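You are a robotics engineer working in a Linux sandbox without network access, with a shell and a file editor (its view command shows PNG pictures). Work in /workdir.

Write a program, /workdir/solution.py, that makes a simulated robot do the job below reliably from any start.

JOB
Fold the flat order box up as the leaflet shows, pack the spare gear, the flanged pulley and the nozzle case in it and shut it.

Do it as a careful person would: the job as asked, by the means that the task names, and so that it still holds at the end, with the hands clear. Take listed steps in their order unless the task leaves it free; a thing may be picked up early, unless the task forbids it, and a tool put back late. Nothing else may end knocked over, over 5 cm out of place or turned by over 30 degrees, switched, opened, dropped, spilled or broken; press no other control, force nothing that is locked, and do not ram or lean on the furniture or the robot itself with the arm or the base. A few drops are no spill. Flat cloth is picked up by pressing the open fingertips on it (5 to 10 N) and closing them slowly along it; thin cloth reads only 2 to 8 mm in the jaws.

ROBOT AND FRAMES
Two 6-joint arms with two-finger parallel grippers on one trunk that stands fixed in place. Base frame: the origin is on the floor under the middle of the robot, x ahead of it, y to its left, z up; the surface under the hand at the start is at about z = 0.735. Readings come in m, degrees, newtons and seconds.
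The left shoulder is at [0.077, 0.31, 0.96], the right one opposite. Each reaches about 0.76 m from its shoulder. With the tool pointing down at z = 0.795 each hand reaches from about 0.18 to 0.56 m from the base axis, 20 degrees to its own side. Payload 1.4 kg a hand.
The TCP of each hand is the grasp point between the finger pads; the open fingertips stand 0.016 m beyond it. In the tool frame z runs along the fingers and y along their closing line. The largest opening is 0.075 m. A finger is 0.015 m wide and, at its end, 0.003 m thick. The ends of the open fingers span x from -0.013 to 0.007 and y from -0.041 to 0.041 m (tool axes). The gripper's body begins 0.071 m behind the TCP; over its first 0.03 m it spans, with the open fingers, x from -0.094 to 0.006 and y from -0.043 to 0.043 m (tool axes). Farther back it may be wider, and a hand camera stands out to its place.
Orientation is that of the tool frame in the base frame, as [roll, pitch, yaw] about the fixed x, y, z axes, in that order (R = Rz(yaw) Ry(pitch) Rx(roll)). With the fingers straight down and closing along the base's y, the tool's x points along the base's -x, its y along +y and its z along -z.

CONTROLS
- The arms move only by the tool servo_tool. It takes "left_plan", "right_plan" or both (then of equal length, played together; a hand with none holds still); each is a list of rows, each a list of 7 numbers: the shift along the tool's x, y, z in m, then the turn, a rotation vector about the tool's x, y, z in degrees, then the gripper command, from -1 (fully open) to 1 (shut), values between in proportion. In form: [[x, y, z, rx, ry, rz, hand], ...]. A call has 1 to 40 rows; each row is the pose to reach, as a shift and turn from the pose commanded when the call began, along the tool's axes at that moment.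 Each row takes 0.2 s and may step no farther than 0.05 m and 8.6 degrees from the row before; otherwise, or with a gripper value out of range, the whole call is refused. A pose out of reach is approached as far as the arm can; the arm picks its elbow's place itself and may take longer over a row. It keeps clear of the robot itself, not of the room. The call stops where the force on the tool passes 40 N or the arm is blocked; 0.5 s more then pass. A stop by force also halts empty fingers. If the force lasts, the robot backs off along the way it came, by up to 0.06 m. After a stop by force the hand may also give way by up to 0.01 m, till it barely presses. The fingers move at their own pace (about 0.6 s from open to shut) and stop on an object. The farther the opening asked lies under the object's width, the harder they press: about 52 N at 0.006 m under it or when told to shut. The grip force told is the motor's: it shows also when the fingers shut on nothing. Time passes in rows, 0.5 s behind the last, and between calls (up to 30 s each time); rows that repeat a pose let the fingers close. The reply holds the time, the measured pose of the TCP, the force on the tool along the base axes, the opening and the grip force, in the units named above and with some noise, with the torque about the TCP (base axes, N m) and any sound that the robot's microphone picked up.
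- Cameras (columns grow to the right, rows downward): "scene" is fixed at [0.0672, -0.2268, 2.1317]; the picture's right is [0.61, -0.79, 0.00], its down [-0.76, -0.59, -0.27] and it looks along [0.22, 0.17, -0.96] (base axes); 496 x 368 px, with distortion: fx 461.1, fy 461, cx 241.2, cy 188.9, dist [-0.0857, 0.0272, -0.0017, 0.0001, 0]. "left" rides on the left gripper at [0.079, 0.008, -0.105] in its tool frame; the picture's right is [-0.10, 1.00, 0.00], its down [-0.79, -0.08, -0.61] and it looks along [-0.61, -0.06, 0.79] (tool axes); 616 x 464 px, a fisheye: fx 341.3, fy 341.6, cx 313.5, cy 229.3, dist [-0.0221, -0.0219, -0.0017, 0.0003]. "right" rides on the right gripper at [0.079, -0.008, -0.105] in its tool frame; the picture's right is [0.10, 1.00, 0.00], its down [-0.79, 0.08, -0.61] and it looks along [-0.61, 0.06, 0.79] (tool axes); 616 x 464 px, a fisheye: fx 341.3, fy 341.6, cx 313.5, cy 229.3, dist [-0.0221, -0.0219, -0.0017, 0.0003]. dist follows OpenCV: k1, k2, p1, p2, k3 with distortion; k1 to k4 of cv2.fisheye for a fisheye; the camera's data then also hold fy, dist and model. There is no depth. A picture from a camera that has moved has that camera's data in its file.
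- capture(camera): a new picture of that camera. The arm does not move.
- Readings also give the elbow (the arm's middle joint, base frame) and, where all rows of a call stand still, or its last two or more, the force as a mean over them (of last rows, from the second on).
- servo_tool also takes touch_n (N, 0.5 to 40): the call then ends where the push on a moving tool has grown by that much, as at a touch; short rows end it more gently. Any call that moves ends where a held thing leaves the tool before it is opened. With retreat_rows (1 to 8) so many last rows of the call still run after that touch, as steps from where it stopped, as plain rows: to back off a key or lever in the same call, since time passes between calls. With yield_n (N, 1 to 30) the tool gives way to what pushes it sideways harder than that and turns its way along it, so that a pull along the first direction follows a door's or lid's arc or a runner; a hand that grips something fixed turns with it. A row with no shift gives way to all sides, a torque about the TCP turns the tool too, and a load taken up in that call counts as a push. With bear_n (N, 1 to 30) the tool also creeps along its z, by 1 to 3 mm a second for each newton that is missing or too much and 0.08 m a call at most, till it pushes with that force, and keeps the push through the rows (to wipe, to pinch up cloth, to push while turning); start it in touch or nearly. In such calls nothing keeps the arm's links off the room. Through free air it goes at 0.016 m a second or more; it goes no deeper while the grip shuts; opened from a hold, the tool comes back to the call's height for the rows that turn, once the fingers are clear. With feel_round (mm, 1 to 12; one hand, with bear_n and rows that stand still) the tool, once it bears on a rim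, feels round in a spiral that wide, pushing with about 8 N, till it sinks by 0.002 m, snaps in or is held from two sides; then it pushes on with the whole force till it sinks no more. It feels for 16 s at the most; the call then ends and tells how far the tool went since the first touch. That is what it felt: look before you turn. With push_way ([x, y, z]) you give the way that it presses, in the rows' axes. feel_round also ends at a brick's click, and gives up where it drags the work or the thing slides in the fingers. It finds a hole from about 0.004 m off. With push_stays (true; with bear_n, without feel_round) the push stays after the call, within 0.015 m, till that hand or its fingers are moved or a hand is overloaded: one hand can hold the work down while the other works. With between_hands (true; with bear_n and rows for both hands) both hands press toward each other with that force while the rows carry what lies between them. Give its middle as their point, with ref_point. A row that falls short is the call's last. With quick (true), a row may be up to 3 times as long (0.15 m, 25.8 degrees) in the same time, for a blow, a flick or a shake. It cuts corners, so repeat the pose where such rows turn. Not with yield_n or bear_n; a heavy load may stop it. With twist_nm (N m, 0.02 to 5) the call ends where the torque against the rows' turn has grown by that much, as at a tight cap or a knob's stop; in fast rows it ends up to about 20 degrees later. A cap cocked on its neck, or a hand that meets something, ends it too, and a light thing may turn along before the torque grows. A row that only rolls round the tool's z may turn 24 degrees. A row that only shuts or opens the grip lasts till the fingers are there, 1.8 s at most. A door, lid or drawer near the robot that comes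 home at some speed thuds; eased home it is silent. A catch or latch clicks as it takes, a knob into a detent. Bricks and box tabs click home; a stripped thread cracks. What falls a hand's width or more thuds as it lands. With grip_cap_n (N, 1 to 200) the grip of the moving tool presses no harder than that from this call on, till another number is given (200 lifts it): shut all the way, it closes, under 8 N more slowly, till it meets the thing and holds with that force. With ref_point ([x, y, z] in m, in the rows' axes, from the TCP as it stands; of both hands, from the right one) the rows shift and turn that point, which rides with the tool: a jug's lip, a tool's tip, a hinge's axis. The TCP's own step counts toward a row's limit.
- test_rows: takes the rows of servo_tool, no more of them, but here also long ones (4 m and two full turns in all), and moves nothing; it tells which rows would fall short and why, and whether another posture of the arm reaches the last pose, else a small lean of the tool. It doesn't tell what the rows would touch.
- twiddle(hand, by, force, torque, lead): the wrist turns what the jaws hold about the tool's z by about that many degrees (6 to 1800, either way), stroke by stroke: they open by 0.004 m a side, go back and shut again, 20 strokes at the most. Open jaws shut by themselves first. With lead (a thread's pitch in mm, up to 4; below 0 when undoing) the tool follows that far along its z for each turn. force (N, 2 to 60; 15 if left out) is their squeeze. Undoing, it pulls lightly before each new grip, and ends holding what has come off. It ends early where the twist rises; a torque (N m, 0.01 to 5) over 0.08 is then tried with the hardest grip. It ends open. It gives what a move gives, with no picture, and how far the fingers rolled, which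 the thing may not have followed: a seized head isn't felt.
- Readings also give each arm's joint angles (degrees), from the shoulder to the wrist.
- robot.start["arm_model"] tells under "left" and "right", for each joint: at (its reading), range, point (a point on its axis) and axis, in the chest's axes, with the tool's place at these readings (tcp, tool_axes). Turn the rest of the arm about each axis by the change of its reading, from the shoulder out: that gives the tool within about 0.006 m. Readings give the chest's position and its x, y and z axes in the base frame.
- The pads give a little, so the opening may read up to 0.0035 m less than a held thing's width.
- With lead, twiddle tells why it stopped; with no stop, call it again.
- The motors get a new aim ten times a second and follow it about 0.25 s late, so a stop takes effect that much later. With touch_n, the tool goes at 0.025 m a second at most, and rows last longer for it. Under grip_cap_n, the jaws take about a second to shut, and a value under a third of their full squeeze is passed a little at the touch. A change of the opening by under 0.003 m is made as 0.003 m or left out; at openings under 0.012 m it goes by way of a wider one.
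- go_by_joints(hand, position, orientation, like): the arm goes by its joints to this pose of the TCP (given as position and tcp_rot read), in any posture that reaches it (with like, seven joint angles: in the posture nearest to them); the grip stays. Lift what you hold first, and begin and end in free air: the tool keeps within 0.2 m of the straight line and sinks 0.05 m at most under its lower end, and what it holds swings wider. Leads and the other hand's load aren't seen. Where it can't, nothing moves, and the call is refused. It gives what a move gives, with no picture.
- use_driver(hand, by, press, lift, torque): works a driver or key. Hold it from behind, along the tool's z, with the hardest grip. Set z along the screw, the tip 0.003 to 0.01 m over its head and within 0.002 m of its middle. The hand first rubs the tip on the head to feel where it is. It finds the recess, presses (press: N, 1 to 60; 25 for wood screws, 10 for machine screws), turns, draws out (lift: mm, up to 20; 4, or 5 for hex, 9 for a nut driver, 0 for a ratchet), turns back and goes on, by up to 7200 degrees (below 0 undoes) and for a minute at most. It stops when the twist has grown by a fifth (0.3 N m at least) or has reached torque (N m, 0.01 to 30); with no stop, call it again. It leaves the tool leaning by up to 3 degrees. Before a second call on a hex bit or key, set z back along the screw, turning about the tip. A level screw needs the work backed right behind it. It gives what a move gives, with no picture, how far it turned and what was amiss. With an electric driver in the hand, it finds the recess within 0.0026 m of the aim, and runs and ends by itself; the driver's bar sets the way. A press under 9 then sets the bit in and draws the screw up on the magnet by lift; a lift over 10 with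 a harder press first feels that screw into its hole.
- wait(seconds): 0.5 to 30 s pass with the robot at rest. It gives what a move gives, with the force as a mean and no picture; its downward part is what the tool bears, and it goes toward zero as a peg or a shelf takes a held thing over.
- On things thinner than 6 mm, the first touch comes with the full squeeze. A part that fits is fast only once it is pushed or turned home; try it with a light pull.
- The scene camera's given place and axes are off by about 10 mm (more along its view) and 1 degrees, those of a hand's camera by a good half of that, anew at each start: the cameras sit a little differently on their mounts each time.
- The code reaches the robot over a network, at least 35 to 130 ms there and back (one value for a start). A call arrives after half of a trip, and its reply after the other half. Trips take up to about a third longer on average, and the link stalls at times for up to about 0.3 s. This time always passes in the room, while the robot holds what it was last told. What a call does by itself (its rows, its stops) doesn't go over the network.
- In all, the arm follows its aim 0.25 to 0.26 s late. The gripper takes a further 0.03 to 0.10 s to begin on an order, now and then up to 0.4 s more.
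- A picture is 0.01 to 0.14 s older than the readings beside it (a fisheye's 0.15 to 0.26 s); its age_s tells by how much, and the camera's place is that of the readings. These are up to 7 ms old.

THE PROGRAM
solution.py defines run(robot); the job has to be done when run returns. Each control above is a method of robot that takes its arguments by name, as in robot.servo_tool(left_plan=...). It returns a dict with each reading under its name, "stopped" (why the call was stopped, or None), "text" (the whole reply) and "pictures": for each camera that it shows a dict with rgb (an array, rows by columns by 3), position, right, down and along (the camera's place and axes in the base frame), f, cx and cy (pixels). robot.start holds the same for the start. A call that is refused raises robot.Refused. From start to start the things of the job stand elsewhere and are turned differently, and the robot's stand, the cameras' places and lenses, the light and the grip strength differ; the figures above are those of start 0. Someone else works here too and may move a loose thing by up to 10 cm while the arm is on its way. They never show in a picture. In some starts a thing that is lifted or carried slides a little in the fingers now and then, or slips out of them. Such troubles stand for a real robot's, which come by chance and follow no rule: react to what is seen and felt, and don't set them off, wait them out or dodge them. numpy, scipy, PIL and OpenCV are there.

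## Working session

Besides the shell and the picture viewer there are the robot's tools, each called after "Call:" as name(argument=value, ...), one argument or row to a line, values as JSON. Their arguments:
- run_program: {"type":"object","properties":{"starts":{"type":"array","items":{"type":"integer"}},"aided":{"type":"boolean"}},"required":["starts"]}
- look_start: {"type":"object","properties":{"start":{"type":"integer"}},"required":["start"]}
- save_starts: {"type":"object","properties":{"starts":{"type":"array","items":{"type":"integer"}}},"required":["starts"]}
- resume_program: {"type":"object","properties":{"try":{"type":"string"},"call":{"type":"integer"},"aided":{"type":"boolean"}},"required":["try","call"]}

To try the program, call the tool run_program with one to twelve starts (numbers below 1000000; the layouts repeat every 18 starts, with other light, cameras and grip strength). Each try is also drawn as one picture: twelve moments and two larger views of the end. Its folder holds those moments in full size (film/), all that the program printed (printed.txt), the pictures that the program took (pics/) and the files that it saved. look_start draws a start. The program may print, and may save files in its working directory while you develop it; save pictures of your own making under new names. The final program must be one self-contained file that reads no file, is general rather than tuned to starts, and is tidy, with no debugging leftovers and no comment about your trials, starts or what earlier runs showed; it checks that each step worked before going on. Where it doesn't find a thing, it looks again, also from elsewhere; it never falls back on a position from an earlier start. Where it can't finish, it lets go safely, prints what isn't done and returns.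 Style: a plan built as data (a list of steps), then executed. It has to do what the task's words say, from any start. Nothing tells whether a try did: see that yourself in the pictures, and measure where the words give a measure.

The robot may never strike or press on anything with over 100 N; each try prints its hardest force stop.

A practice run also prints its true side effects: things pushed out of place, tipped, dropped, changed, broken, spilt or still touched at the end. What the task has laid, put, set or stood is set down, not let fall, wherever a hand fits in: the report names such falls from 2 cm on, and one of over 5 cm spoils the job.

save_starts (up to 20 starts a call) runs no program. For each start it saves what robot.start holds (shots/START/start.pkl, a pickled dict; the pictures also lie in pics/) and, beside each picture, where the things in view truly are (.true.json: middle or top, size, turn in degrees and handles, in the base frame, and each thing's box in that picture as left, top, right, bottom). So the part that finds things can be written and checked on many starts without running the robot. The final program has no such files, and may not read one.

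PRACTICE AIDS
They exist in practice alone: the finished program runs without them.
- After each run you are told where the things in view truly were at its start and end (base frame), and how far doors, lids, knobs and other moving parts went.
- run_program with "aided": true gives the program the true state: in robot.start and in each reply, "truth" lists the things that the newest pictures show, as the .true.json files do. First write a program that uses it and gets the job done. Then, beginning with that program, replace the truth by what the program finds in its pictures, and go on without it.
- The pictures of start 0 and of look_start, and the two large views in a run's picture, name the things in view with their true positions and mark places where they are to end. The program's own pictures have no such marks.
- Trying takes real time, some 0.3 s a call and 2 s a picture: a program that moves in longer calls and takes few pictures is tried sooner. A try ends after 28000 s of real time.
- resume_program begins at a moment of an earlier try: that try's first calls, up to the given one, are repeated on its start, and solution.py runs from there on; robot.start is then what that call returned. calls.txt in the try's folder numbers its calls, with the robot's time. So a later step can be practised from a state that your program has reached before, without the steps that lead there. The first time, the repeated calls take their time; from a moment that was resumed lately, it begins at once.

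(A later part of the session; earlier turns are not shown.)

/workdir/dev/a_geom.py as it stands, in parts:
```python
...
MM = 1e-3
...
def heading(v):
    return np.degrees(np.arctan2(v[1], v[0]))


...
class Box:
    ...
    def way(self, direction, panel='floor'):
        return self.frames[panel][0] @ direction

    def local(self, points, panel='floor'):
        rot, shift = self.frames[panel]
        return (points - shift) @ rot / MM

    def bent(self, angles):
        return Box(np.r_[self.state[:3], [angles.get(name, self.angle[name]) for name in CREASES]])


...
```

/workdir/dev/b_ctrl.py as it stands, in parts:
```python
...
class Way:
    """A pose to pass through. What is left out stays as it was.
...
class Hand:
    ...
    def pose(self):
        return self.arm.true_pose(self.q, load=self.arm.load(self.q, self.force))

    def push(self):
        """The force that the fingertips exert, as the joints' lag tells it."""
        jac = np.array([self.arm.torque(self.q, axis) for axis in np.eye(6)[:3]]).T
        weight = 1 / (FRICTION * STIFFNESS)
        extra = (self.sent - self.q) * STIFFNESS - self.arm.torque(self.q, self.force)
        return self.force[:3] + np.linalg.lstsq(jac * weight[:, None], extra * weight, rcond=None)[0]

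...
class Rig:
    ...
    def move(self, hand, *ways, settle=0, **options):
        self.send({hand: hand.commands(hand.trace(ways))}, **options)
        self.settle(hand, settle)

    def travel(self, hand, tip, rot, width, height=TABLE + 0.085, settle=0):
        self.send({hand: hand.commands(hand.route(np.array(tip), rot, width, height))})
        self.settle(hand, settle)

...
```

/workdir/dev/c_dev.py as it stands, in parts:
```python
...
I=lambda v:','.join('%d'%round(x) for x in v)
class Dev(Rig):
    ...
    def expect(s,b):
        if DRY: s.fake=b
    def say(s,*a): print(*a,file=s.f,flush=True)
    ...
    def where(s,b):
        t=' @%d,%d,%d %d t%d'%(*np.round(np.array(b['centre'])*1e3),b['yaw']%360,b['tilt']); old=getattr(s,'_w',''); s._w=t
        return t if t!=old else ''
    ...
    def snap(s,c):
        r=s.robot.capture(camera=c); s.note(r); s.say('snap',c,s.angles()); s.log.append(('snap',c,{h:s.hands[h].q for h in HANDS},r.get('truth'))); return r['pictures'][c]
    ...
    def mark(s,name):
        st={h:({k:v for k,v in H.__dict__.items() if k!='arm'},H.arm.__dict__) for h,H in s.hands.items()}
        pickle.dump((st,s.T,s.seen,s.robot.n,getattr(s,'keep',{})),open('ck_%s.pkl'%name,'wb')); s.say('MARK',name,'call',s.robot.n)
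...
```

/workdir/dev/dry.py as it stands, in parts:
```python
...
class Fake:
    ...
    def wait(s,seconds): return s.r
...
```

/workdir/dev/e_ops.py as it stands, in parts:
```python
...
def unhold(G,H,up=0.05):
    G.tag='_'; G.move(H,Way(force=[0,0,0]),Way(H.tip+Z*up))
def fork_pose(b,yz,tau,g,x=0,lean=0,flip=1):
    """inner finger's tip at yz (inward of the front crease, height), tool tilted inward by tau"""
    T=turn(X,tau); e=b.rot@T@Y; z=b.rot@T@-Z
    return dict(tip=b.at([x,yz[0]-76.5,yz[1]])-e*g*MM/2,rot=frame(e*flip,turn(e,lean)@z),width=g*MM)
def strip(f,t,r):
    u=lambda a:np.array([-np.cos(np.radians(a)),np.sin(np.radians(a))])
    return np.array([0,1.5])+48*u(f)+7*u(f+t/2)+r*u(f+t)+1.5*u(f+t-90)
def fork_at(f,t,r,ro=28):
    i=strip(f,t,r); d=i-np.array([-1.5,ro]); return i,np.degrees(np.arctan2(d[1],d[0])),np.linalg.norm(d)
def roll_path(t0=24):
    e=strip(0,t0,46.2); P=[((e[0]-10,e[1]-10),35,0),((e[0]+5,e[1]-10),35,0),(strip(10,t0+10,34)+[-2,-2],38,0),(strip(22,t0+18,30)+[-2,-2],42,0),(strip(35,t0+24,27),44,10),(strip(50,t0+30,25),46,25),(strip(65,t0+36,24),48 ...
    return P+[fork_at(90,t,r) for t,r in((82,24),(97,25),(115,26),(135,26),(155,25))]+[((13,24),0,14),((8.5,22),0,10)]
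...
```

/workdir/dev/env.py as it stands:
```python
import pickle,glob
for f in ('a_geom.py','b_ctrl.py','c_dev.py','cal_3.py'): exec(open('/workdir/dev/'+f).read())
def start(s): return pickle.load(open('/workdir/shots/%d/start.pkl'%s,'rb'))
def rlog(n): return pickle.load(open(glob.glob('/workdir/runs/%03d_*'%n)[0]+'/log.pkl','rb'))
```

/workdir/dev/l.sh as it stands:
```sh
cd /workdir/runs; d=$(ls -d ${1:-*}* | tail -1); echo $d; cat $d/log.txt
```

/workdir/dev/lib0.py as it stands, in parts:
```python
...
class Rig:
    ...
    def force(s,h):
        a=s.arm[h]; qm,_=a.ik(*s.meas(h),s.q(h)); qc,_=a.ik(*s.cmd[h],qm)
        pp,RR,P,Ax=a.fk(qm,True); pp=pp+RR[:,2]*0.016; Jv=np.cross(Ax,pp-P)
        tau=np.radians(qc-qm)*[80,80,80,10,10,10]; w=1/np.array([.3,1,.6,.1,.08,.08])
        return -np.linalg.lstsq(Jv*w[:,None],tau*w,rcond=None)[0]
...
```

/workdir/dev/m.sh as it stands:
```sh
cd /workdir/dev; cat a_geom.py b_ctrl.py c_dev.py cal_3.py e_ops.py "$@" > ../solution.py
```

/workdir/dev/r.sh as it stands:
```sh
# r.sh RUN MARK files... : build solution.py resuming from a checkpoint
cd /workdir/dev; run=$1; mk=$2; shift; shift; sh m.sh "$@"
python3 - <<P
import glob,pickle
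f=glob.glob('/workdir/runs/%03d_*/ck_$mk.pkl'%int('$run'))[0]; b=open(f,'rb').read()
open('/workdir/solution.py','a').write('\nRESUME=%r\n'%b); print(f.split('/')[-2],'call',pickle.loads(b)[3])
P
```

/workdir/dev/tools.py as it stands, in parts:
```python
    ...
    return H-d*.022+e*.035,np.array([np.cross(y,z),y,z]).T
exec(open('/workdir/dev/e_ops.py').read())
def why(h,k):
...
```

Call:
resume_program(
  try="036_start3",
  call=96,
  aided=true,
)

```text
start 3: the program ran to its end; ended at 318 s after 21 calls; force stops 1, the hardest at 40 N; side effects: order box is still touched; order box front is still touched; order box inner is still touched; picture: runs/037_start3/film.png
truly, at the start (base frame, m): flat order box middle [0.489, -0.182, 0.736], turned 177.0 degrees; spare gear middle [0.403, 0.12, 0.754], turned -78.0 degrees; flat order box inside top [0.489, -0.184, 0.738], turned 177.0 degrees; flanged pulley middle [0.484, 0.138, 0.754], turned -78.0 degrees; nozzle case middle [0.565, 0.156, 0.754], turned -74.0 degrees; flat order box right side middle [0.373, -0.176, 0.736], turned to 0.0 degrees (shut 90.0, open 0.0); flat order box right front ear middle [0.379, -0.074, 0.736], turned to -0.0 degrees (shut 90.0, open 0.0); flat order box right back ear middle [0.368, -0.276, 0.736], turned to 0.0 degrees (shut 90.0, open 0.0); flat order box front wall middle [0.494, -0.082, 0.736], turned to -0.0 degrees (shut 90.0, open 0.0); flat order box wall top middle [0.496, -0.054, 0.736], turned to -0.0 degrees (shut 90.0, open 0.0); flat order box inner wall middle [0.497, -0.028, 0.736], turned to 0.0 degrees (shut 90.0, open 0.0); flat order box back wall middle [0.483, -0.283, 0.736], turned to -0.0 degrees (shut 90.0, open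 0.0); flat order box right lid wing middle [0.373, -0.376, 0.736], turned to 0.0 degrees (shut 90.0, open 0.0); flat order box lid middle [0.478, -0.378, 0.736], turned to 0.0 degrees (shut 90.0, open 0.0); flat order box left side middle [0.604, -0.189, 0.736], turned to 0.0 degrees (shut 90.0, open 0.0); flat order box left front ear middle [0.61, -0.087, 0.736], turned to -0.0 degrees (shut 90.0, open 0.0)
truly, at the end (base frame, m): flat order box middle [0.398, -0.156, 0.736], turned -168.0 degrees; spare gear middle [0.403, 0.12, 0.754], turned -78.0 degrees; flat order box inside top [0.398, -0.158, 0.738], turned -168.0 degrees; flanged pulley middle [0.484, 0.138, 0.754], turned -78.0 degrees; nozzle case middle [0.565, 0.156, 0.754], turned -74.0 degrees; flat order box inner wall middle [0.377, -0.058, 0.761], turned to 10.0 degrees (shut 90.0, open 0.0); flat order box wall top middle [0.373, -0.037, 0.744], turned to 127.3 degrees (shut 90.0, open 0.0); flat order box front wall middle [0.377, -0.058, 0.739], turned to 6.2 degrees (shut 90.0, open 0.0); flat order box back wall middle [0.418, -0.255, 0.737], turned to 0.1 degrees (shut 90.0, open 0.0); flat order box right back ear middle [0.345, -0.247, 0.766], turned to 79.4 degrees (shut 90.0, open 0.0); flat order box right front ear middle [0.316, -0.096, 0.766], turned to 85.5 degrees (shut 90.0, open 0.0); flat order box left front ear middle [0.45, -0.068, 0.767], turned to 85.5 degrees (shut 90.0, open 0.0); flat order box left back ear middle [0.484, -0.219, 0.766], turned to 76.6 degrees (shut 90.0, open 0.0); flat order box right side middle [0.303, -0.176, 0.76], turned to 77.9 degrees (shut 90.0, open 0.0); flat order box left side middle [0.493, -0.136, 0.76], turned to 76.1 degrees (shut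 90.0, open 0.0); flat order box lid middle [0.438, -0.348, 0.737], turned to -0.1 degrees (shut 90.0, open 0.0)
truly, parts that move: flat order box right side turns from 90 (shut) to 0 (open) degrees: 0 at the start, 0 to 91.4 on the way, 77.9 at the end; flat order box right front ear turns from 90 (shut) to 0 (open) degrees: -0 at the start, -7.1 to 153.8 on the way, 85.5 at the end; flat order box right back ear turns from 90 (shut) to 0 (open) degrees: 0 at the start, -7.1 to 153.8 on the way, 79.4 at the end; flat order box front wall turns from 90 (shut) to 0 (open) degrees: -0 at the start, -3.8 to 28.6 on the way, 6.2 at the end; flat order box wall top turns from 90 (shut) to 0 (open) degrees: -0 at the start, -0.2 to 127.4 on the way, 127.3 at the end; flat order box inner wall turns from 90 (shut) to 0 (open) degrees: 0 at the start, 0 to 16.5 on the way, 10 at the end; flat order box back wall turns from 90 (shut) to 0 (open) degrees: -0 at the start, -1.6 to 1 on the way, 0.1 at the end; flat order box right lid wing turns from 90 (shut) to 0 (open) degrees: 0 at the start, 0 to 0.5 on the way, 0.5 at the end
```

```bash
cd /workdir; sh dev/l.sh
```

```text
037_start3
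wait rs=78 rfe=79 rbe=80 wt=9 ls=77 lfe=78 lbe=77 @396,-152,737 192 t0
#pin top 25.0 -18 0 1
shut r 15,-144,5 e 2,6,-4 F -0.6,0.4,-23.2 w68 rs=78 rfe=79 rbe=80 wt=9 ls=77 lfe=78 lbe=77 @395,-149,736 192 t0
grip 6.4
rock r 16,-137,24 e 2,5,-4 F -0.8,6.1,-19.0 w59 rs=78 rfe=79 rbe=79 wt=37 iw=16 ls=77 lfe=78 lbe=77 @395,-149,737 192 t0
grip 3.9
rel r 20,-139,65 e -2,0,0 F 0.1,0.3,0.6 w75 rs=78 rfe=79 rbe=79 wt=13 iw=2 ls=77 lfe=78 lbe=77 @396,-151,737 192 t0
wait rs=78 rfe=79 rbe=79 wt=13 iw=2 ls=77 lfe=78 lbe=77
MARK f call 103
hold r -3,37,8 e 3,1,-2 F -0.3,0.0,-19.5 w0 rs=78 rfe=79 rbe=79 wt=13 ls=77 lfe=78 lbe=77 @396,-151,736 192 t0
MARK g call 105
roll1 l 1,-187,3 e -1,15,0 F -1.5,14.7,-18.4 w0 rs=78 rfe=79 rbe=79 wt=13 iw=2 ls=77 lfe=78 lbe=77
roll2 l 4,-169,20 e -4,8,9 F -0.2,1.4,0.0 w0 rs=78 rfe=79 rbe=79 fw=4 wt=18 iw=4 ls=77 lfe=78 lbe=77
roll3 l 4,-163,31 e -4,16,14 F -1.0,5.9,-3.2 w0 rs=78 rfe=79 rbe=79 fw=6 wt=25 iw=8 ls=77 lfe=78 lbe=77
roll4 l 4,-149,41 e -4,17,16 F -1.0,5.4,-2.2 w9 rs=78 rfe=79 rbe=79 fw=12 wt=36 iw=13 ls=77 lfe=78 lbe=77
roll5 l 4,-138,43 e -4,20,18 F -1.1,6.8,-3.0 w24 rs=78 rfe=79 rbe=79 fw=16 wt=57 iw=14 ls=77 lfe=78 lbe=77
roll6 l 1,-115,46 e -1,15,14 F -1.0,6.3,-3.0 w38 rs=78 rfe=79 rbe=79 fw=24 wt=85 iw=14 ls=77 lfe=78 lbe=77
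roll7 l 1,-102,42 e -1,23,14 F -2.7,13.5,-9.9 w41 rs=78 rfe=79 rbe=79 fw=29 wt=99 iw=13 ls=77 lfe=80 lbe=77
roll8 l -1,-108,24 e 0,0,0 F 0.0,0.0,0.0 w44 rs=78 rfe=86 rbe=79 fw=6 wt=127 iw=10 ls=76 lfe=86 lbe=77 @398,-156,737 192 t0
   !! ['stopped in row 3 (left hand): the force on the tool passed its limit at 40 N (the readings are from after the stop); the commanded pose is now the measured one']
TROUBLE a move was stopped: stopped in row 3 (left hand): the force on the tool passed its limit at 40 N (the readings are from after the stop); the commanded pose is now the measured one
snap scene rs=78 rfe=86 rbe=79 fw=6 wt=127 iw=10 ls=76 lfe=86 lbe=77 @398,-156,736 192 t0
```

```bash
cd /workdir; python3 - <<'E'
s=open('dev/e_ops.py').read()
s=s.replace("7*u(f+t/2)","7*u(f+min(90,max(t*0.7,t-13)))")
a=s.index('def roll_path')
s=s[:a]+'''def roll_path(t0=10):
    def edge(t,tau,d): return strip(0,t,46.2)+d*np.array([np.sin(np.radians(tau)),-np.cos(np.radians(tau))])-[3.5,0],tau,0
    P=[(edge(t0,20,4)[0]-[8,0],20,0),edge(t0,20,4),edge(22,20,6),edge(35,22,9),edge(50,26,12),edge(68,32,16)]
    P+=[(strip(f,t,r)-[2,2]*np.array(g<5),tau,g) for f,t,r,tau,g in((0,66,22,44,0),(14,62,20,46,0),(30,58,20,47,0),(45,56,21,48,12),(60,55,22,48,28),(75,55,24,48,40),(90,60,26,48,44))]
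    return P+[fork_at(90,t,r) for t,r in((80,26),(100,27),(120,27),(138,26),(155,25))]+[((13,24),0,14),((8.5,22),0,10)]
def shove(G,H,k,tries=2,cap=14,within=0.003):
    tag=G.tag; G.tag='_'; G.move(H,Way(**k,pace=0.008))
    for i in range(tries):
        e=H.tip-H.pose()[0]
        if np.linalg.norm(e)<within: break
        F=H.push(); F=F-H.rot[:,2]*(H.rot[:,2]@(F-H.force[:3]))*0.5; F*=min(1,cap/np.linalg.norm(F)); G.move(H,Way(force=F))
    b=G.box; t=H.pose()[0]; G.tag=tag; G.say(tag,I(b.local(t)),'e',I(b.rot.T@(H.tip-t)*1e3),'F',b.rot.T@H.push(),'ff',b.rot.T@H.force[:3],'w%.0f'%(H.gap*1e3),' '.join('%s=%.0f'%(n,b.angle[n]) for n in G.show)+G.where(G.T['flat order box']))
def roll(G,L,lean=20,flip=-1):
    b=G.box; P=[fork_pose(b,*p,lean=min(lean,8+2*i),flip=flip) for i,p in enumerate(roll_path(b.angle['top']+b.angle['inner']))]; G.tag='_'; G.show=('front','top','inner','right side','left side','right front ear')
    G.travel(L,P[0]['tip']+Z*0.012,P[0]['rot'],0,settle=2); G.move(L,Way(**P[0],pace=0.004),settle=1); G.move(L,Way(**P[1],pace=0.004),Way(force=b.rot@[0,4,0.5]))
    for i,k in enumerate(P[2:]): G.tag='roll%d'%(i+2); shove(G,L,k)
    G.tag='squeeze'; G.move(L,Way(width=0,force=[0,0,0],rows=4)); G.move(L,Way(width=0.03,rows=3)); G.move(L,Way(L.tip+Z*0.06)); G.wait(1)
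'''
open('dev/e_ops.py','w').write(s)
E
cat > dev/p9.py <<'E'
def prog(G,L,R):
    G.wait(0.5); roll(G,L); unhold(G,R); G.mark('h'); G.snap('left')
E
sh dev/r.sh 36 g p9.py; python3 dev/dry.py
```

```text
036_start3 call 98
dry run: calls 61
```

Call:
resume_program(
  try="036_start3",
  call=98,
  aided=true,
)

```text
start 3: the program ran to its end; ended at 346 s after 62 calls; force stops 0; side effects: order box inner is still touched; picture: runs/038_start3/film.png
truly, at the start (base frame, m): flat order box middle [0.489, -0.182, 0.736], turned 177.0 degrees; spare gear middle [0.403, 0.12, 0.754], turned -78.0 degrees; flat order box inside top [0.489, -0.184, 0.738], turned 177.0 degrees; flanged pulley middle [0.484, 0.138, 0.754], turned -78.0 degrees; nozzle case middle [0.565, 0.156, 0.754], turned -74.0 degrees; flat order box right side middle [0.373, -0.176, 0.736], turned to 0.0 degrees (shut 90.0, open 0.0); flat order box right front ear middle [0.379, -0.074, 0.736], turned to -0.0 degrees (shut 90.0, open 0.0); flat order box right back ear middle [0.368, -0.276, 0.736], turned to 0.0 degrees (shut 90.0, open 0.0); flat order box front wall middle [0.494, -0.082, 0.736], turned to -0.0 degrees (shut 90.0, open 0.0); flat order box wall top middle [0.496, -0.054, 0.736], turned to -0.0 degrees (shut 90.0, open 0.0); flat order box inner wall middle [0.497, -0.028, 0.736], turned to 0.0 degrees (shut 90.0, open 0.0); flat order box back wall middle [0.483, -0.283, 0.736], turned to -0.0 degrees (shut 90.0, open 0.0); flat order box right lid wing middle [0.373, -0.376, 0.736], turned to 0.0 degrees (shut 90.0, open 0.0); flat order box lid middle [0.478, -0.378, 0.736], turned to 0.0 degrees (shut 90.0, open 0.0); flat order box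 left side middle [0.604, -0.189, 0.736], turned to 0.0 degrees (shut 90.0, open 0.0); flat order box left front ear middle [0.61, -0.087, 0.736], turned to -0.0 degrees (shut 90.0, open 0.0)
truly, at the end (base frame, m): flat order box middle [0.402, -0.177, 0.736], turned -167.0 degrees; spare gear middle [0.403, 0.12, 0.754], turned -78.0 degrees; flat order box inside top [0.402, -0.178, 0.738], turned -167.0 degrees; flanged pulley middle [0.484, 0.138, 0.754], turned -78.0 degrees; nozzle case middle [0.565, 0.156, 0.754], turned -74.0 degrees; flat order box inner wall middle [0.382, -0.092, 0.81], turned to 6.0 degrees (shut 90.0, open 0.0); flat order box wall top middle [0.38, -0.084, 0.784], turned to 36.2 degrees (shut 90.0, open 0.0); flat order box front wall middle [0.382, -0.093, 0.759], turned to 66.5 degrees (shut 90.0, open 0.0); flat order box right front ear middle [0.317, -0.117, 0.767], turned to 82.2 degrees (shut 90.0, open 0.0); flat order box right back ear middle [0.35, -0.269, 0.766], turned to 79.4 degrees (shut 90.0, open 0.0); flat order box left front ear middle [0.452, -0.086, 0.767], turned to 82.0 degrees (shut 90.0, open 0.0); flat order box left back ear middle [0.49, -0.238, 0.766], turned to 76.6 degrees (shut 90.0, open 0.0); flat order box back wall middle [0.425, -0.275, 0.736], turned to 0.0 degrees (shut 90.0, open 0.0); flat order box right side middle [0.307, -0.199, 0.76], turned to 75.8 degrees (shut 90.0, open 0.0); flat order box left side middle [0.497, -0.154, 0.76], turned to 75.1 degrees (shut 90.0, open 0.0); flat order box lid middle [0.447, -0.368, 0.736], turned to -0.0 degrees (shut 90.0, open 0.0)
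truly, parts that move: flat order box right side turns from 90 (shut) to 0 (open) degrees: 0 at the start, 0 to 78.2 on the way, 75.8 at the end; flat order box right front ear turns from 90 (shut) to 0 (open) degrees: -0 at the start, -0 to 148.4 on the way, 82.2 at the end; flat order box right back ear turns from 90 (shut) to 0 (open) degrees: 0 at the start, 0 to 79.5 on the way, 79.4 at the end; flat order box front wall turns from 90 (shut) to 0 (open) degrees: -0 at the start, -0.1 to 105 on the way, 66.5 at the end; flat order box wall top turns from 90 (shut) to 0 (open) degrees: -0 at the start, -0 to 64 on the way, 36.2 at the end; flat order box inner wall turns from 90 (shut) to 0 (open) degrees: 0 at the start, 0 to 15.8 on the way, 6 at the end; flat order box back wall turns from 90 (shut) to 0 (open) degrees: -0 at the start, -0 to 0.3 on the way, 0 at the end; flat order box right lid wing turns from 90 (shut) to 0 (open) degrees: 0 at the start, 0 to 0.5 on the way, 0.5 at the end
```

```bash
cd /workdir; sh dev/l.sh
```

```text
038_start3
wait rs=78 rfe=79 rbe=80 wt=9 ls=77 lfe=78 lbe=77 @396,-152,736 192 t0
roll2 0,-176,12 e 0,0,2 F [-0.4  4.8 -1.3] ff [-0.   4.   0.5] w0 front=0 top=12 inner=3 right side=78 left side=77 right front ear=79
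roll3 0,-174,18 e 0,5,4 F [0.5 6.7 0.5] ff [ 0.2  6.  -0. ] w0 front=1 top=16 inner=5 right side=78 left side=77 right front ear=79
roll4 -2,-169,27 e -1,5,3 F [ 1.3 13.2 -3.6] ff [ 1.3 11.7 -3. ] w0 front=-0 top=24 inner=11 right side=78 left side=77 right front ear=79 @397,-157,736 193 t0
roll5 -1,-145,40 e -1,-5,-4 F [-0.7 -0.4  0.7] ff [-0.7  1.3 -0.7] w0 front=17 top=35 inner=7 right side=78 left side=77 right front ear=79 @398,-160,736 193 t0
roll6 -2,-149,25 e 0,0,-1 F [ 0.3 -1.2  1.3] ff [ 0.3 -1.3  1.7] w0 front=11 top=28 inner=6 right side=78 left side=77 right front ear=79
roll7 -1,-145,35 e -1,3,1 F [ 0.5 -0.8  1.8] ff [ 0.3 -1.3  1.7] w0 front=15 top=29 inner=6 right side=78 left side=77 right front ear=79
roll8 -1,-133,50 e -1,1,0 F [0.5 2.8 0.7] ff [0.6 1.8 1.2] w0 front=25 top=38 inner=7 right side=78 left side=77 right front ear=79
roll9 -1,-122,58 e -1,1,1 F [0.6 3.2 0.2] ff [0.8 2.5 0.9] w12 front=39 top=44 inner=9 right side=78 left side=77 right front ear=79
roll10 0,-102,68 e -2,-7,-8 F [-0.9  3.2 -4.3] ff [-0.1  2.6 -2.4] w28 front=47 top=56 inner=14 right side=78 left side=77 right front ear=79
roll11 0,-90,62 e -1,-3,-4 F [-1.2  6.5 -8.4] ff [-0.5  4.5 -5.7] w39 front=54 top=64 inner=14 right side=78 left side=76 right front ear=79
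roll12 -2,-59,71 e 1,-13,-19 F [ -2.6   4.8 -11.2] ff [-1.6  3.7 -8.6] w45 front=94 top=32 inner=6 right side=75 left side=74 right front ear=109
roll13 -3,-58,48 e 2,-11,-5 F [ -2.1   2.  -11.5] ff [ -2.7   5.2 -12.7] w46 front=98 top=55 inner=13 right side=74 left side=73 right front ear=130
roll14 -2,-57,52 e 0,-12,-14 F [ -3.9   7.6 -18.9] ff [ -2.4   4.9 -12.9] w39 front=99 top=57 inner=13 right side=74 left side=75 right front ear=136 @398,-161,736 193 t0
roll15 -2,-56,55 e 1,-15,-22 F [ -4.    7.6 -19.4] ff [ -2.2   5.2 -12.8] w34 front=99 top=58 inner=12 right side=75 left side=75 right front ear=138
roll16 -3,-53,57 e 2,-20,-28 F [ -4.2   6.4 -19.5] ff [ -2.4   4.9 -12.9] w28 front=99 top=59 inner=12 right side=75 left side=75 right front ear=140
roll17 -5,-52,59 e 4,-25,-31 F [ -4.2   5.3 -20.8] ff [ -2.3   4.3 -13.1] w20 front=100 top=60 inner=11 right side=76 left side=75 right front ear=141
roll18 -6,-50,59 e 5,-30,-35 F [ -3.8   4.8 -19. ] ff [ -2.2   4.2 -13.2] w14 front=100 top=61 inner=11 right side=76 left side=76 right front ear=142
roll19 -6,-49,59 e 5,-33,-37 F [ -4.2   4.9 -20.3] ff [ -2.3   4.  -13.2] w11 front=100 top=62 inner=10 right side=76 left side=76 right front ear=142
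squeeze l -8,-51,57 e 6,-32,-35 F -1.2,-1.3,-6.7 w0 rs=76 rfe=138 rbe=80 fw=98 wt=63 iw=10 ls=76 lfe=138 lbe=77
squeeze l -8,-62,56 e 7,-20,-34 F -1.1,0.2,-7.5 w30 rs=76 rfe=138 rbe=80 fw=98 wt=62 iw=11 ls=76 lfe=138 lbe=77
squeeze l -2,-89,78 e 1,7,4 F 0.9,-0.0,3.9 w30 rs=76 rfe=86 rbe=80 fw=78 wt=40 iw=7 ls=75 lfe=86 lbe=77
wait rs=76 rfe=86 rbe=80 fw=78 wt=39 iw=7 ls=75 lfe=86 lbe=77
MARK h call 159
snap left rs=76 rfe=82 rbe=79 fw=66 wt=36 iw=6 ls=75 lfe=82 lbe=77 @402,-177,736 193 t0
```

```bash
cd /workdir; python3 - <<'E'
s=open('dev/e_ops.py').read()
a=s.index('def roll_path')
s=s[:a]+'''def roll_path(t0=10,M=0.19):
    U=lambda a:np.array([np.cos(np.radians(a)),np.sin(np.radians(a))])
    def edge(t,d,F): return strip(0,t,46.2)+d*U(-70)-[3.3,0],20,0,(F,0)
    P=[(edge(t0,4.5,0)[0]-[8,0],20,0,(0,0)),edge(t0,4.5,2),edge(22,4.5,5),edge(35,5,6),edge(50,6,6),edge(65,8,5),(strip(0,82,33)-[2.5,0],20,0,(5,-1))]
    for f,t,g in((15,82,0),(30,82,0),(45,83,10),(60,85,30),(74,88,48)): P.append((strip(f,t,33)-[2.5,0]*np.array(g<5),20-f/8,g,M/0.037*U(-f)))
    for f,t,r,o,F in((78,102,34,-20,(0.8,-5)),(80,120,34,-12,(0.8,-5)),(82,138,33,-9,(0.7,-4.5)),(84,155,32,-7,(0.6,-3.5)),(86,168,31,-5,(0.5,-2))):
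        i=strip(f,t,r); P.append((i,max(0,(130-t)/4),i[0]-o,F))
    return P+[((8.5,19),0,10,(0,0))]
def report(G,H):
    b=G.box; t=H.pose()[0]; G.say(G.tag[1:],I(b.local(t)),'e',I(b.rot.T@(H.tip-t)*1e3),'F',b.rot.T@H.push(),'w%.0f'%(H.gap*1e3),' '.join('%.0f'%b.angle[n] for n in G.show)+G.where(G.T['flat order box']))
def roll(G,L,lean=20,flip=-1):
    b=G.box; P=[dict(fork_pose(b,*p[:3],lean=min(lean,8+2*i),flip=flip),force=b.rot@np.r_[0,p[3]]) for i,p in enumerate(roll_path(b.angle['top']+b.angle['inner']))]; G.tag='_'; G.show=('front','top','inner','right side','left side','right front ear')
    G.travel(L,P[0]['tip']+Z*0.012,P[0]['rot'],0,settle=2); G.move(L,Way(**P[0],pace=0.004),settle=1)
    for i,k in enumerate(P[1:]): G.tag='_roll%d'%(i+1); G.move(L,Way(**k,pace=0.006)); report(G,L)
    G.tag='squeeze'; G.move(L,Way(width=0,force=[0,0,0],rows=4)); G.move(L,Way(width=0.03,rows=3)); G.move(L,Way(L.tip+Z*0.06)); G.wait(1)
'''
open('dev/e_ops.py','w').write(s)
E
sh dev/r.sh 36 g p9.py; python3 dev/dry.py
```

```text
036_start3 call 98
dry run: calls 26
```

Call:
resume_program(
  try="036_start3",
  call=98,
  aided=true,
)

```text
start 3: the program ran to its end; ended at 317 s after 27 calls; force stops 0; side effects: none; picture: runs/039_start3/film.png
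truly, at the start (base frame, m): flat order box middle [0.489, -0.182, 0.736], turned 177.0 degrees; spare gear middle [0.403, 0.12, 0.754], turned -78.0 degrees; flat order box inside top [0.489, -0.184, 0.738], turned 177.0 degrees; flanged pulley middle [0.484, 0.138, 0.754], turned -78.0 degrees; nozzle case middle [0.565, 0.156, 0.754], turned -74.0 degrees; flat order box right side middle [0.373, -0.176, 0.736], turned to 0.0 degrees (shut 90.0, open 0.0); flat order box right front ear middle [0.379, -0.074, 0.736], turned to -0.0 degrees (shut 90.0, open 0.0); flat order box right back ear middle [0.368, -0.276, 0.736], turned to 0.0 degrees (shut 90.0, open 0.0); flat order box front wall middle [0.494, -0.082, 0.736], turned to -0.0 degrees (shut 90.0, open 0.0); flat order box wall top middle [0.496, -0.054, 0.736], turned to -0.0 degrees (shut 90.0, open 0.0); flat order box inner wall middle [0.497, -0.028, 0.736], turned to 0.0 degrees (shut 90.0, open 0.0); flat order box back wall middle [0.483, -0.283, 0.736], turned to -0.0 degrees (shut 90.0, open 0.0); flat order box right lid wing middle [0.373, -0.376, 0.736], turned to 0.0 degrees (shut 90.0, open 0.0); flat order box lid middle [0.478, -0.378, 0.736], turned to 0.0 degrees (shut 90.0, open 0.0); flat order box left side middle [0.604, -0.189, 0.736], turned to 0.0 degrees (shut 90.0, open 0.0); flat order box left front ear middle [0.61, -0.087, 0.736], turned to -0.0 degrees (shut 90.0, open 0.0)
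truly, at the end (base frame, m): flat order box middle [0.396, -0.153, 0.736], turned -168.0 degrees; spare gear middle [0.403, 0.12, 0.754], turned -78.0 degrees; flat order box inside top [0.397, -0.154, 0.738], turned -168.0 degrees; flanged pulley middle [0.484, 0.138, 0.754], turned -78.0 degrees; nozzle case middle [0.565, 0.156, 0.754], turned -74.0 degrees; flat order box inner wall middle [0.366, -0.014, 0.763], turned to 2.7 degrees (shut 90.0, open 0.0); flat order box right back ear middle [0.344, -0.244, 0.765], turned to 79.5 degrees (shut 90.0, open 0.0); flat order box front wall middle [0.375, -0.054, 0.737], turned to 2.0 degrees (shut 90.0, open 0.0); flat order box back wall middle [0.418, -0.251, 0.737], turned to 0.1 degrees (shut 90.0, open 0.0); flat order box right front ear middle [0.313, -0.091, 0.766], turned to 79.4 degrees (shut 90.0, open 0.0); flat order box left back ear middle [0.483, -0.215, 0.766], turned to 76.7 degrees (shut 90.0, open 0.0); flat order box left front ear middle [0.447, -0.06, 0.766], turned to 77.9 degrees (shut 90.0, open 0.0); flat order box wall top middle [0.369, -0.029, 0.741], turned to 51.8 degrees (shut 90.0, open 0.0); flat order box right side middle [0.302, -0.174, 0.76], turned to 78.2 degrees (shut 90.0, open 0.0); flat order box left side middle [0.491, -0.132, 0.76], turned to 76.7 degrees (shut 90.0, open 0.0); flat order box lid middle [0.438, -0.345, 0.737], turned to -0.1 degrees (shut 90.0, open 0.0)
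truly, parts that move: flat order box right side turns from 90 (shut) to 0 (open) degrees: 0 at the start, 0 to 78.2 on the way, 78.2 at the end; flat order box right front ear turns from 90 (shut) to 0 (open) degrees: -0 at the start, -0 to 79.4 on the way, 79.4 at the end; flat order box right back ear turns from 90 (shut) to 0 (open) degrees: 0 at the start, 0 to 79.5 on the way, 79.5 at the end; flat order box front wall turns from 90 (shut) to 0 (open) degrees: -0 at the start, -0 to 15.8 on the way, 2 at the end; flat order box wall top turns from 90 (shut) to 0 (open) degrees: -0 at the start, -0 to 101.5 on the way, 51.8 at the end; flat order box inner wall turns from 90 (shut) to 0 (open) degrees: 0 at the start, 0 to 15.5 on the way, 2.7 at the end; flat order box back wall turns from 90 (shut) to 0 (open) degrees: -0 at the start, -0 to 0.1 on the way, 0.1 at the end; flat order box right lid wing turns from 90 (shut) to 0 (open) degrees: 0 at the start, 0 to 0.5 on the way, 0.5 at the end
```

```bash
cd /workdir; sh dev/l.sh
```

```text
039_start3
wait rs=78 rfe=79 rbe=80 wt=9 ls=77 lfe=78 lbe=77 @396,-152,736 192 t0
roll1 -1,-177,4 e 1,-3,-1 F [-0.3  3.  -3.5] w0 -0 8 0 78 77 79
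roll2 -1,-175,15 e 1,-2,0 F [-0.2  5.6 -1.7] w0 1 14 4 78 77 79
roll3 -1,-170,26 e 1,-1,-1 F [-0.2  6.9 -2.5] w0 1 22 9 78 77 79
roll4 -2,-165,34 e 2,3,0 F [ 0.2  6.4 -0.4] w0 2 28 13 78 77 79
roll5 -2,-157,41 e 2,7,0 F [0.4 6.  0.2] w0 1 39 16 78 77 79
roll6 -2,-126,47 e 2,-10,-7 F [-0.4  4.7 -2.4] w0 8 73 13 78 77 79
roll7 -2,-120,54 e 2,-5,0 F [0.8 3.  0.7] w0 16 75 12 78 77 79 @396,-153,736 192 t0
roll8 1,-111,58 e -1,2,6 F [0.7 3.1 0.2] w0 16 85 12 78 77 79
roll9 2,-102,56 e -2,8,11 F [0.9 2.4 0.7] w9 16 102 12 78 77 79
roll10 3,-92,55 e -3,7,10 F [ 0.5  1.8 -1.4] w30 6 100 9 78 77 79
roll11 5,-95,43 e -6,18,15 F [ 0.4  1.8 -1.4] w48 2 92 7 78 77 79
roll12 7,-99,30 e -8,27,18 F [ 0.5  2.1 -0.2] w52 1 82 6 78 77 79
roll13 8,-101,24 e -8,33,15 F [ 0.3  3.2 -0.8] w43 0 88 7 78 77 79
roll14 8,-104,18 e -8,35,12 F [-0.1  3.9 -2.6] w36 -0 91 7 78 77 79
roll15 8,-108,14 e -8,37,10 F [-0.7  4.4 -5.4] w27 -0 92 6 78 77 79
roll16 8,-112,13 e -8,39,8 F [-1.   5.  -5.1] w19 -0 93 6 78 77 79
roll17 8,-116,13 e -8,42,6 F [-1.   5.1 -2. ] w10 0 94 6 78 77 79
squeeze l 7,-120,14 e -8,46,5 F -0.7,5.4,-0.5 w2 rs=78 rfe=79 rbe=80 wt=94 iw=6 ls=77 lfe=78 lbe=77
squeeze l 6,-108,14 e -6,34,5 F -0.8,3.9,0.1 w30 rs=78 rfe=79 rbe=80 fw=3 wt=87 iw=7 ls=77 lfe=78 lbe=77
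squeeze l -1,-86,73 e 1,12,6 F 0.4,1.0,2.5 w30 rs=78 rfe=79 rbe=80 fw=2 wt=54 iw=3 ls=77 lfe=78 lbe=77
wait rs=78 rfe=79 rbe=80 fw=2 wt=52 iw=3 ls=77 lfe=78 lbe=77
MARK h call 124
snap left rs=78 rfe=79 rbe=80 fw=2 wt=52 iw=3 ls=77 lfe=78 lbe=77
```

```bash
cd /workdir; python3 - <<'E'
s=open('dev/e_ops.py').read()
a=s.index('def roll_path'); b=s.index('def report')
s=s[:a]+'''def roll_path(t0=10,Mf=0.19,Mt=0.125):
    U=lambda a:np.array([np.cos(np.radians(a)),np.sin(np.radians(a))]); cr=lambda p,F:(p[1]*F[0]-p[0]*F[1])*MM
    def edge(t,d,F,tau=22): return strip(0,t,46.2)+d*U(tau-90)-[3.3,0],tau,0,(F,0)
    P=[(edge(t0,4.5,0)[0]-[8,0],22,0,(0,0)),edge(t0,4.5,1.5),edge(22,4.5,3.5),edge(35,6,4.5,26),edge(48,12,4.5,36),(strip(3,54,22)-2.5*U(45),45,0,(4,1))]
    for f,t,r,g in((16,53,20,0),(30,52,20,0),(45,52,20,12),(60,53,21,30),(75,56,23,42)):
        i=strip(f,t,r); F=U(100-f-t); P.append((i-2.5*U(45)*(g<5),46,g,F*Mf/cr(i,F)))
    for f,t,r,ro in((80,75,27,36),(80,95,29,30),(80,115,30,27),(82,135,30,24),(84,155,29,22),(86,170,28,20)):
        i=strip(f,t,r); o=ro*U(180-f)+1.5*U(270-f)+[0,1.5]; d=i-o; F=U(90-f-t)*Mt/(r+7*(t<110))/MM; G=U(90-f)*(Mf-cr(i,F))/ro/MM
        P.append((i,max(0,heading(d)),np.linalg.norm(d),F+G))
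    return P+[((8.5,18),0,10,(0,0))]
'''+s[b:]
open('dev/e_ops.py','w').write(s)
E
python3 -c "
exec(open('dev/tools.py').read())
for p in roll_path(): print(I(p[0]),round(p[1]),round(p[2]),np.array(p[3]),end=' | ')"
sh dev/r.sh 36 g p9.py; python3 dev/dry.py
```

```text
-110,5 22 0 [0 0] | -102,5 22 0 [1.5 0. ] | -100,15 22 0 [3.5 0. ] | -94,24 26 0 [4.5 0. ] | -82,29 36 0 [4.5 0. ] | -68,25 45 0 [4 1] | -60,37 46 0 [2.6 1.5] | -50,50 46 0 [2.8 0.9] | -34,62 46 12 [3.  0.2] | -16,70 46 30 [ 2.9 -0.7] | 5,72 46 42 [ 2.5 -1.5] | 21,66 45 41 [ 2.  -3.2] | 27,55 36 42 [ 2.9 -3. ] | 28,44 25 38 [ 3.5 -3.2] | 25,33 15 31 [ 5.3 -2.2] | 18,26 7 22 [ 7.4 -1.1] | 12,23 7 15 [ 9.5 -0.1] | 8,18 0 10 [0 0] | 036_start3 call 98
dry run: calls 26
```

Call:
resume_program(
  try="036_start3",
  call=98,
  aided=true,
)

```text
start 3: the program ran to its end; ended at 318 s after 28 calls; force stops 0; side effects: order box inner is still touched; picture: runs/040_start3/film.png
truly, at the start (base frame, m): flat order box middle [0.489, -0.182, 0.736], turned 177.0 degrees; spare gear middle [0.403, 0.12, 0.754], turned -78.0 degrees; flat order box inside top [0.489, -0.184, 0.738], turned 177.0 degrees; flanged pulley middle [0.484, 0.138, 0.754], turned -78.0 degrees; nozzle case middle [0.565, 0.156, 0.754], turned -74.0 degrees; flat order box right side middle [0.373, -0.176, 0.736], turned to 0.0 degrees (shut 90.0, open 0.0); flat order box right front ear middle [0.379, -0.074, 0.736], turned to -0.0 degrees (shut 90.0, open 0.0); flat order box right back ear middle [0.368, -0.276, 0.736], turned to 0.0 degrees (shut 90.0, open 0.0); flat order box front wall middle [0.494, -0.082, 0.736], turned to -0.0 degrees (shut 90.0, open 0.0); flat order box wall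 top middle [0.496, -0.054, 0.736], turned to -0.0 degrees (shut 90.0, open 0.0); flat order box inner wall middle [0.497, -0.028, 0.736], turned to 0.0 degrees (shut 90.0, open 0.0); flat order box back wall middle [0.483, -0.283, 0.736], turned to -0.0 degrees (shut 90.0, open 0.0); flat order box right lid wing middle [0.373, -0.376, 0.736], turned to 0.0 degrees (shut 90.0, open 0.0); flat order box lid middle [0.478, -0.378, 0.736], turned to 0.0 degrees (shut 90.0, open 0.0); flat order box left side middle [0.604, -0.189, 0.736], turned to 0.0 degrees (shut 90.0, open 0.0); flat order box left front ear middle [0.61, -0.087, 0.736], turned to -0.0 degrees (shut 90.0, open 0.0)
truly, at the end (base frame, m): flat order box middle [0.399, -0.161, 0.737], turned -168.0 degrees; spare gear middle [0.403, 0.12, 0.754], turned -78.0 degrees; flat order box inside top [0.399, -0.163, 0.738], turned -168.0 degrees; flanged pulley middle [0.484, 0.138, 0.754], turned -78.0 degrees; nozzle case middle [0.565, 0.156, 0.754], turned -74.0 degrees; flat order box inner wall middle [0.384, -0.094, 0.814], turned to 2.9 degrees (shut 90.0, open 0.0); flat order box wall top middle [0.383, -0.087, 0.788], turned to 12.5 degrees (shut 90.0, open 0.0); flat order box front wall middle [0.383, -0.086, 0.761], turned to 89.9 degrees (shut 90.0, open 0.0); flat order box right front ear middle [0.308, -0.108, 0.772], turned to 93.4 degrees (shut 90.0, open 0.0); flat order box back wall middle [0.42, -0.26, 0.736], turned to 0.0 degrees (shut 90.0, open 0.0); flat order box right back ear middle [0.338, -0.254, 0.77], turned to 79.5 degrees (shut 90.0, open 0.0); flat order box left back ear middle [0.495, -0.222, 0.77], turned to 76.7 degrees (shut 90.0, open 0.0); flat order box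 left front ear middle [0.46, -0.075, 0.772], turned to 93.5 degrees (shut 90.0, open 0.0); flat order box right side middle [0.298, -0.183, 0.758], turned to 61.2 degrees (shut 90.0, open 0.0); flat order box left side middle [0.5, -0.139, 0.757], turned to 59.8 degrees (shut 90.0, open 0.0); flat order box lid middle [0.441, -0.353, 0.737], turned to 0.0 degrees (shut 90.0, open 0.0)
truly, parts that move: flat order box right side turns from 90 (shut) to 0 (open) degrees: 0 at the start, 0 to 78.2 on the way, 61.2 at the end; flat order box right front ear turns from 90 (shut) to 0 (open) degrees: -0 at the start, -0 to 160.1 on the way, 93.4 at the end; flat order box right back ear turns from 90 (shut) to 0 (open) degrees: 0 at the start, 0 to 79.5 on the way, 79.5 at the end; flat order box front wall turns from 90 (shut) to 0 (open) degrees: -0 at the start, -0.1 to 122.4 on the way, 89.9 at the end; flat order box wall top turns from 90 (shut) to 0 (open) degrees: -0 at the start, -0 to 28.4 on the way, 12.5 at the end; flat order box inner wall turns from 90 (shut) to 0 (open) degrees: 0 at the start, 0 to 11.7 on the way, 2.9 at the end; flat order box back wall turns from 90 (shut) to 0 (open) degrees: -0 at the start, -0 to 0.3 on the way, 0 at the end; flat order box right lid wing turns from 90 (shut) to 0 (open) degrees: 0 at the start, 0 to 0.5 on the way, 0.5 at the end
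```

```bash
cd /workdir; sh dev/l.sh
```

```text
040_start3
wait rs=78 rfe=79 rbe=80 wt=9 ls=77 lfe=78 lbe=77 @396,-152,736 192 t0
roll1 0,-177,5 e 0,-2,-1 F [-0.4  2.  -2. ] w0 -0 8 0 78 77 79
roll2 -1,-175,14 e 1,-1,1 F [-0.1  3.7 -1. ] w0 2 12 3 78 77 79
roll3 -1,-172,23 e 1,2,2 F [0.3 5.1 0.2] w0 3 18 6 78 77 79
roll4 0,-171,22 e 0,12,7 F [ 0.1  7.5 -0.5] w0 1 20 8 78 77 79
roll5 -1,-174,6 e 1,25,18 F [ 0.1 10.4 -0. ] w0 -0 10 2 78 77 79 @397,-156,736 192 t0
roll6 -1,-172,15 e 1,30,22 F [-1.3 13.7 -4.6] w0 -0 15 5 78 77 79 @397,-157,736 192 t0
roll7 -2,-142,43 e 2,9,7 F [1.1 3.1 3. ] w0 18 28 12 78 77 79 @398,-158,736 192 t0
roll8 -2,-122,57 e 2,2,1 F [ 0.   4.6 -1.6] w12 48 21 8 78 77 79
roll9 -1,-109,61 e 2,0,-2 F [-0.   4.1 -2. ] w30 67 20 7 77 74 83
roll10 3,-95,55 e -2,2,3 F [-0.5  4.4 -3.2] w42 84 18 6 76 74 88
roll11 6,-86,43 e -5,10,8 F [-1.6  7.8 -8.1] w42 96 15 3 75 73 122
roll12 5,-79,43 e -5,7,0 F [ -2.2   9.1 -10.8] w42 106 19 3 69 68 152
roll13 5,-76,47 e -4,4,-11 F [ -2.5   8.9 -12.1] w37 108 22 3 65 65 153
roll14 5,-71,49 e -4,-2,-19 F [-2.3  8.5 -9.7] w30 112 23 3 61 61 154
roll15 3,-63,49 e -2,-12,-24 F [-1.7  8.  -6.1] w22 117 21 3 54 54 158
roll16 2,-58,48 e -2,-20,-26 F [-2.2 10.6 -7.5] w14 120 20 3 51 51 160
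roll17 -1,-56,50 e 1,-23,-32 F [-1.7 -0.  -7.8] w11 120 16 3 48 47 156
squeeze l -1,-51,51 e 2,-28,-33 F -2.0,-0.2,-8.7 w0 rs=47 rfe=151 rbe=80 fw=120 wt=15 iw=3 ls=47 lfe=151 lbe=77
squeeze l -1,-63,48 e 2,-16,-30 F -1.8,0.9,-8.8 w30 rs=46 rfe=158 rbe=80 fw=122 wt=17 iw=3 ls=46 lfe=158 lbe=77
squeeze l 3,-89,68 e -3,10,10 F 0.6,0.1,5.3 w30 rs=60 rfe=96 rbe=80 fw=91 wt=12 iw=3 ls=59 lfe=96 lbe=77
wait rs=60 rfe=96 rbe=80 fw=91 wt=12 iw=3 ls=59 lfe=96 lbe=77
MARK h call 125
snap left rs=61 rfe=94 rbe=80 fw=90 wt=12 iw=3 ls=60 lfe=94 lbe=77 @399,-161,736 192 t0
```

```bash
cd /workdir; python3 - <<'E'
s=open('dev/e_ops.py').read()
a=s.index('def roll_path')
s=s[:a]+'''U=lambda a:np.array([np.cos(np.radians(a)),np.sin(np.radians(a))]); cr=lambda p,F:(p[1]*F[0]-p[0]*F[1])*MM
Mf,Mt=0.19,0.125
def bend_path(t0):
    def edge(t,d,F): return strip(0,t,46.2)+d*U(-70)-[3.3,0],20,0,(F,0)
    P=[(edge(t0,4.5,0)[0]-[8,0],20,0,(0,0)),edge(t0,4.5,1.5),edge(22,4.5,4.5),edge(35,5,6),edge(50,6,6),edge(65,8,5)]
    return P+[(strip(0,t,35)-[2.5,0],20,0,3*U(90-t)) for t in(85,100,115,132)]+[(strip(0,t,35)-[2.5,0],20,0,(0,0)) for t in(100,70,50)]
def lift_path(t0):
    P=[]
    for f,a in((0,t0),(15,t0+12),(30,82),(45,89),(60,93),(78,95),(55,92),(38,90)):
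        t=a-f; k=1 if len(P)<6 else (f-38)/40; i=strip(f,t,26)-1.5*U(270-a); m=Mt*(t-t0)/67; F=U(90-f)*(Mf*k*(f>0)-m)/0.048
        P.append((i,90-a,0,F,m-cr(i-48*U(180-f),F)))
    return P
def fork_path():
    P=[((-55,62),46,44,(0,0)),((-30,64),46,44,(0.5,0)),((-5,65),46,44,(1.5,-0.5))]
    for f,t,r,ro in((68,88,28,32),(78,90,29,30),(80,112,30,27),(82,135,30,24),(84,155,29,22),(86,170,28,20)):
        i=strip(f,t,r); o=ro*U(180-f)+1.5*U(270-f)+[0,1.5]; d=i-o; F=U(90-f-t)*Mt*min(1,(t-63)/55)/(r+7*(t<110))/MM; H=U(90-f)*(Mf*min(1,(f-38)/40)-cr(i,F))/ro/MM
        P.append((i,max(0,heading(d)),np.linalg.norm(d),F+H,Mf*min(1,(f-38)/40)-cr(i-d/2,F+H)))
    return P+[((8.5,18),0,10,(0,0))]
def report(G,H):
    b=G.box; t=H.pose()[0]; G.say(G.tag[1:],I(b.local(t)),'e',I(b.rot.T@(H.tip-t)*1e3),'F',I(b.rot.T@H.push()),'w%.0f'%(H.gap*1e3),'|',' '.join('%.0f'%b.angle[n] for n in G.show)+G.where(G.T['flat order box']))
def poses(b,path,lean,flip=-1):
    return [dict(fork_pose(b,*p[:3],lean=lean,flip=flip),force=b.rot@np.r_[0,p[3]],moment=b.rot@[-p[4] if len(p)>4 else 0,0,0]) for p in path]
def follow(G,L,P,name,each=1):
    for i in range(0,len(P),each): G.tag='_%s%d'%(name,i); G.move(L,*[Way(**k,pace=0.006) for k in P[i:i+each]]); report(G,L)
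SHOW=('front','top','inner','right side','left side','right front ear')
def bend(G,L):
    b=G.box; P=poses(b,bend_path(b.angle['top']+b.angle['inner']),12); G.tag='_'; G.show=SHOW
    G.travel(L,P[0]['tip']+Z*0.012,P[0]['rot'],0,settle=2); G.move(L,Way(**P[0],pace=0.004),settle=1); follow(G,L,P[1:],'bend',3)
    G.move(L,Way(L.tip+Z*0.04-b.way(Y)*0.01)); G.expect(b.bent({'top':60,'inner':3}))
def lift(G,L):
    b=G.box; P=poses(b,lift_path(b.angle['top']+b.angle['inner']),20); G.tag='_'; G.show=SHOW; k=P[0]
    G.move(L,Way(k['tip']-k['rot'][:,2]*0.035,k['rot'],0.026),settle=1); G.move(L,Way(k['tip'],pace=0.008),Way(width=0,rows=4)); follow(G,L,P[1:],'lift',2)
    G.move(L,Way(width=0.04,force=[0,0,0],rows=3),Way(L.tip+Z*0.04)); report(G,L); G.expect(b.bent({'front':38}))
def fork(G,L):
    b=G.box; P=poses(b,fork_path(),20); G.tag='_'; G.show=SHOW; k=P[0]
    G.move(L,Way(k['tip']+Z*0.05,k['rot'],k['width']),Way(**k),settle=1); follow(G,L,P[1:],'fork')
    G.tag='squeeze'; G.move(L,Way(width=0,force=[0,0,0],rows=4)); G.move(L,Way(width=0.03,rows=3)); G.move(L,Way(L.tip+Z*0.06)); G.wait(1)
'''
open('dev/e_ops.py','w').write(s)
E
cat > dev/p9.py <<'E'
def prog(G,L,R):
    G.wait(0.5); bend(G,L); G.mark('g1'); lift(G,L); G.mark('g2'); fork(G,L); unhold(G,R); G.mark('h'); G.snap('left')
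E
sh dev/r.sh 36 g p9.py; python3 dev/dry.py
```

```text
036_start3 call 98
dry run: calls 33
```

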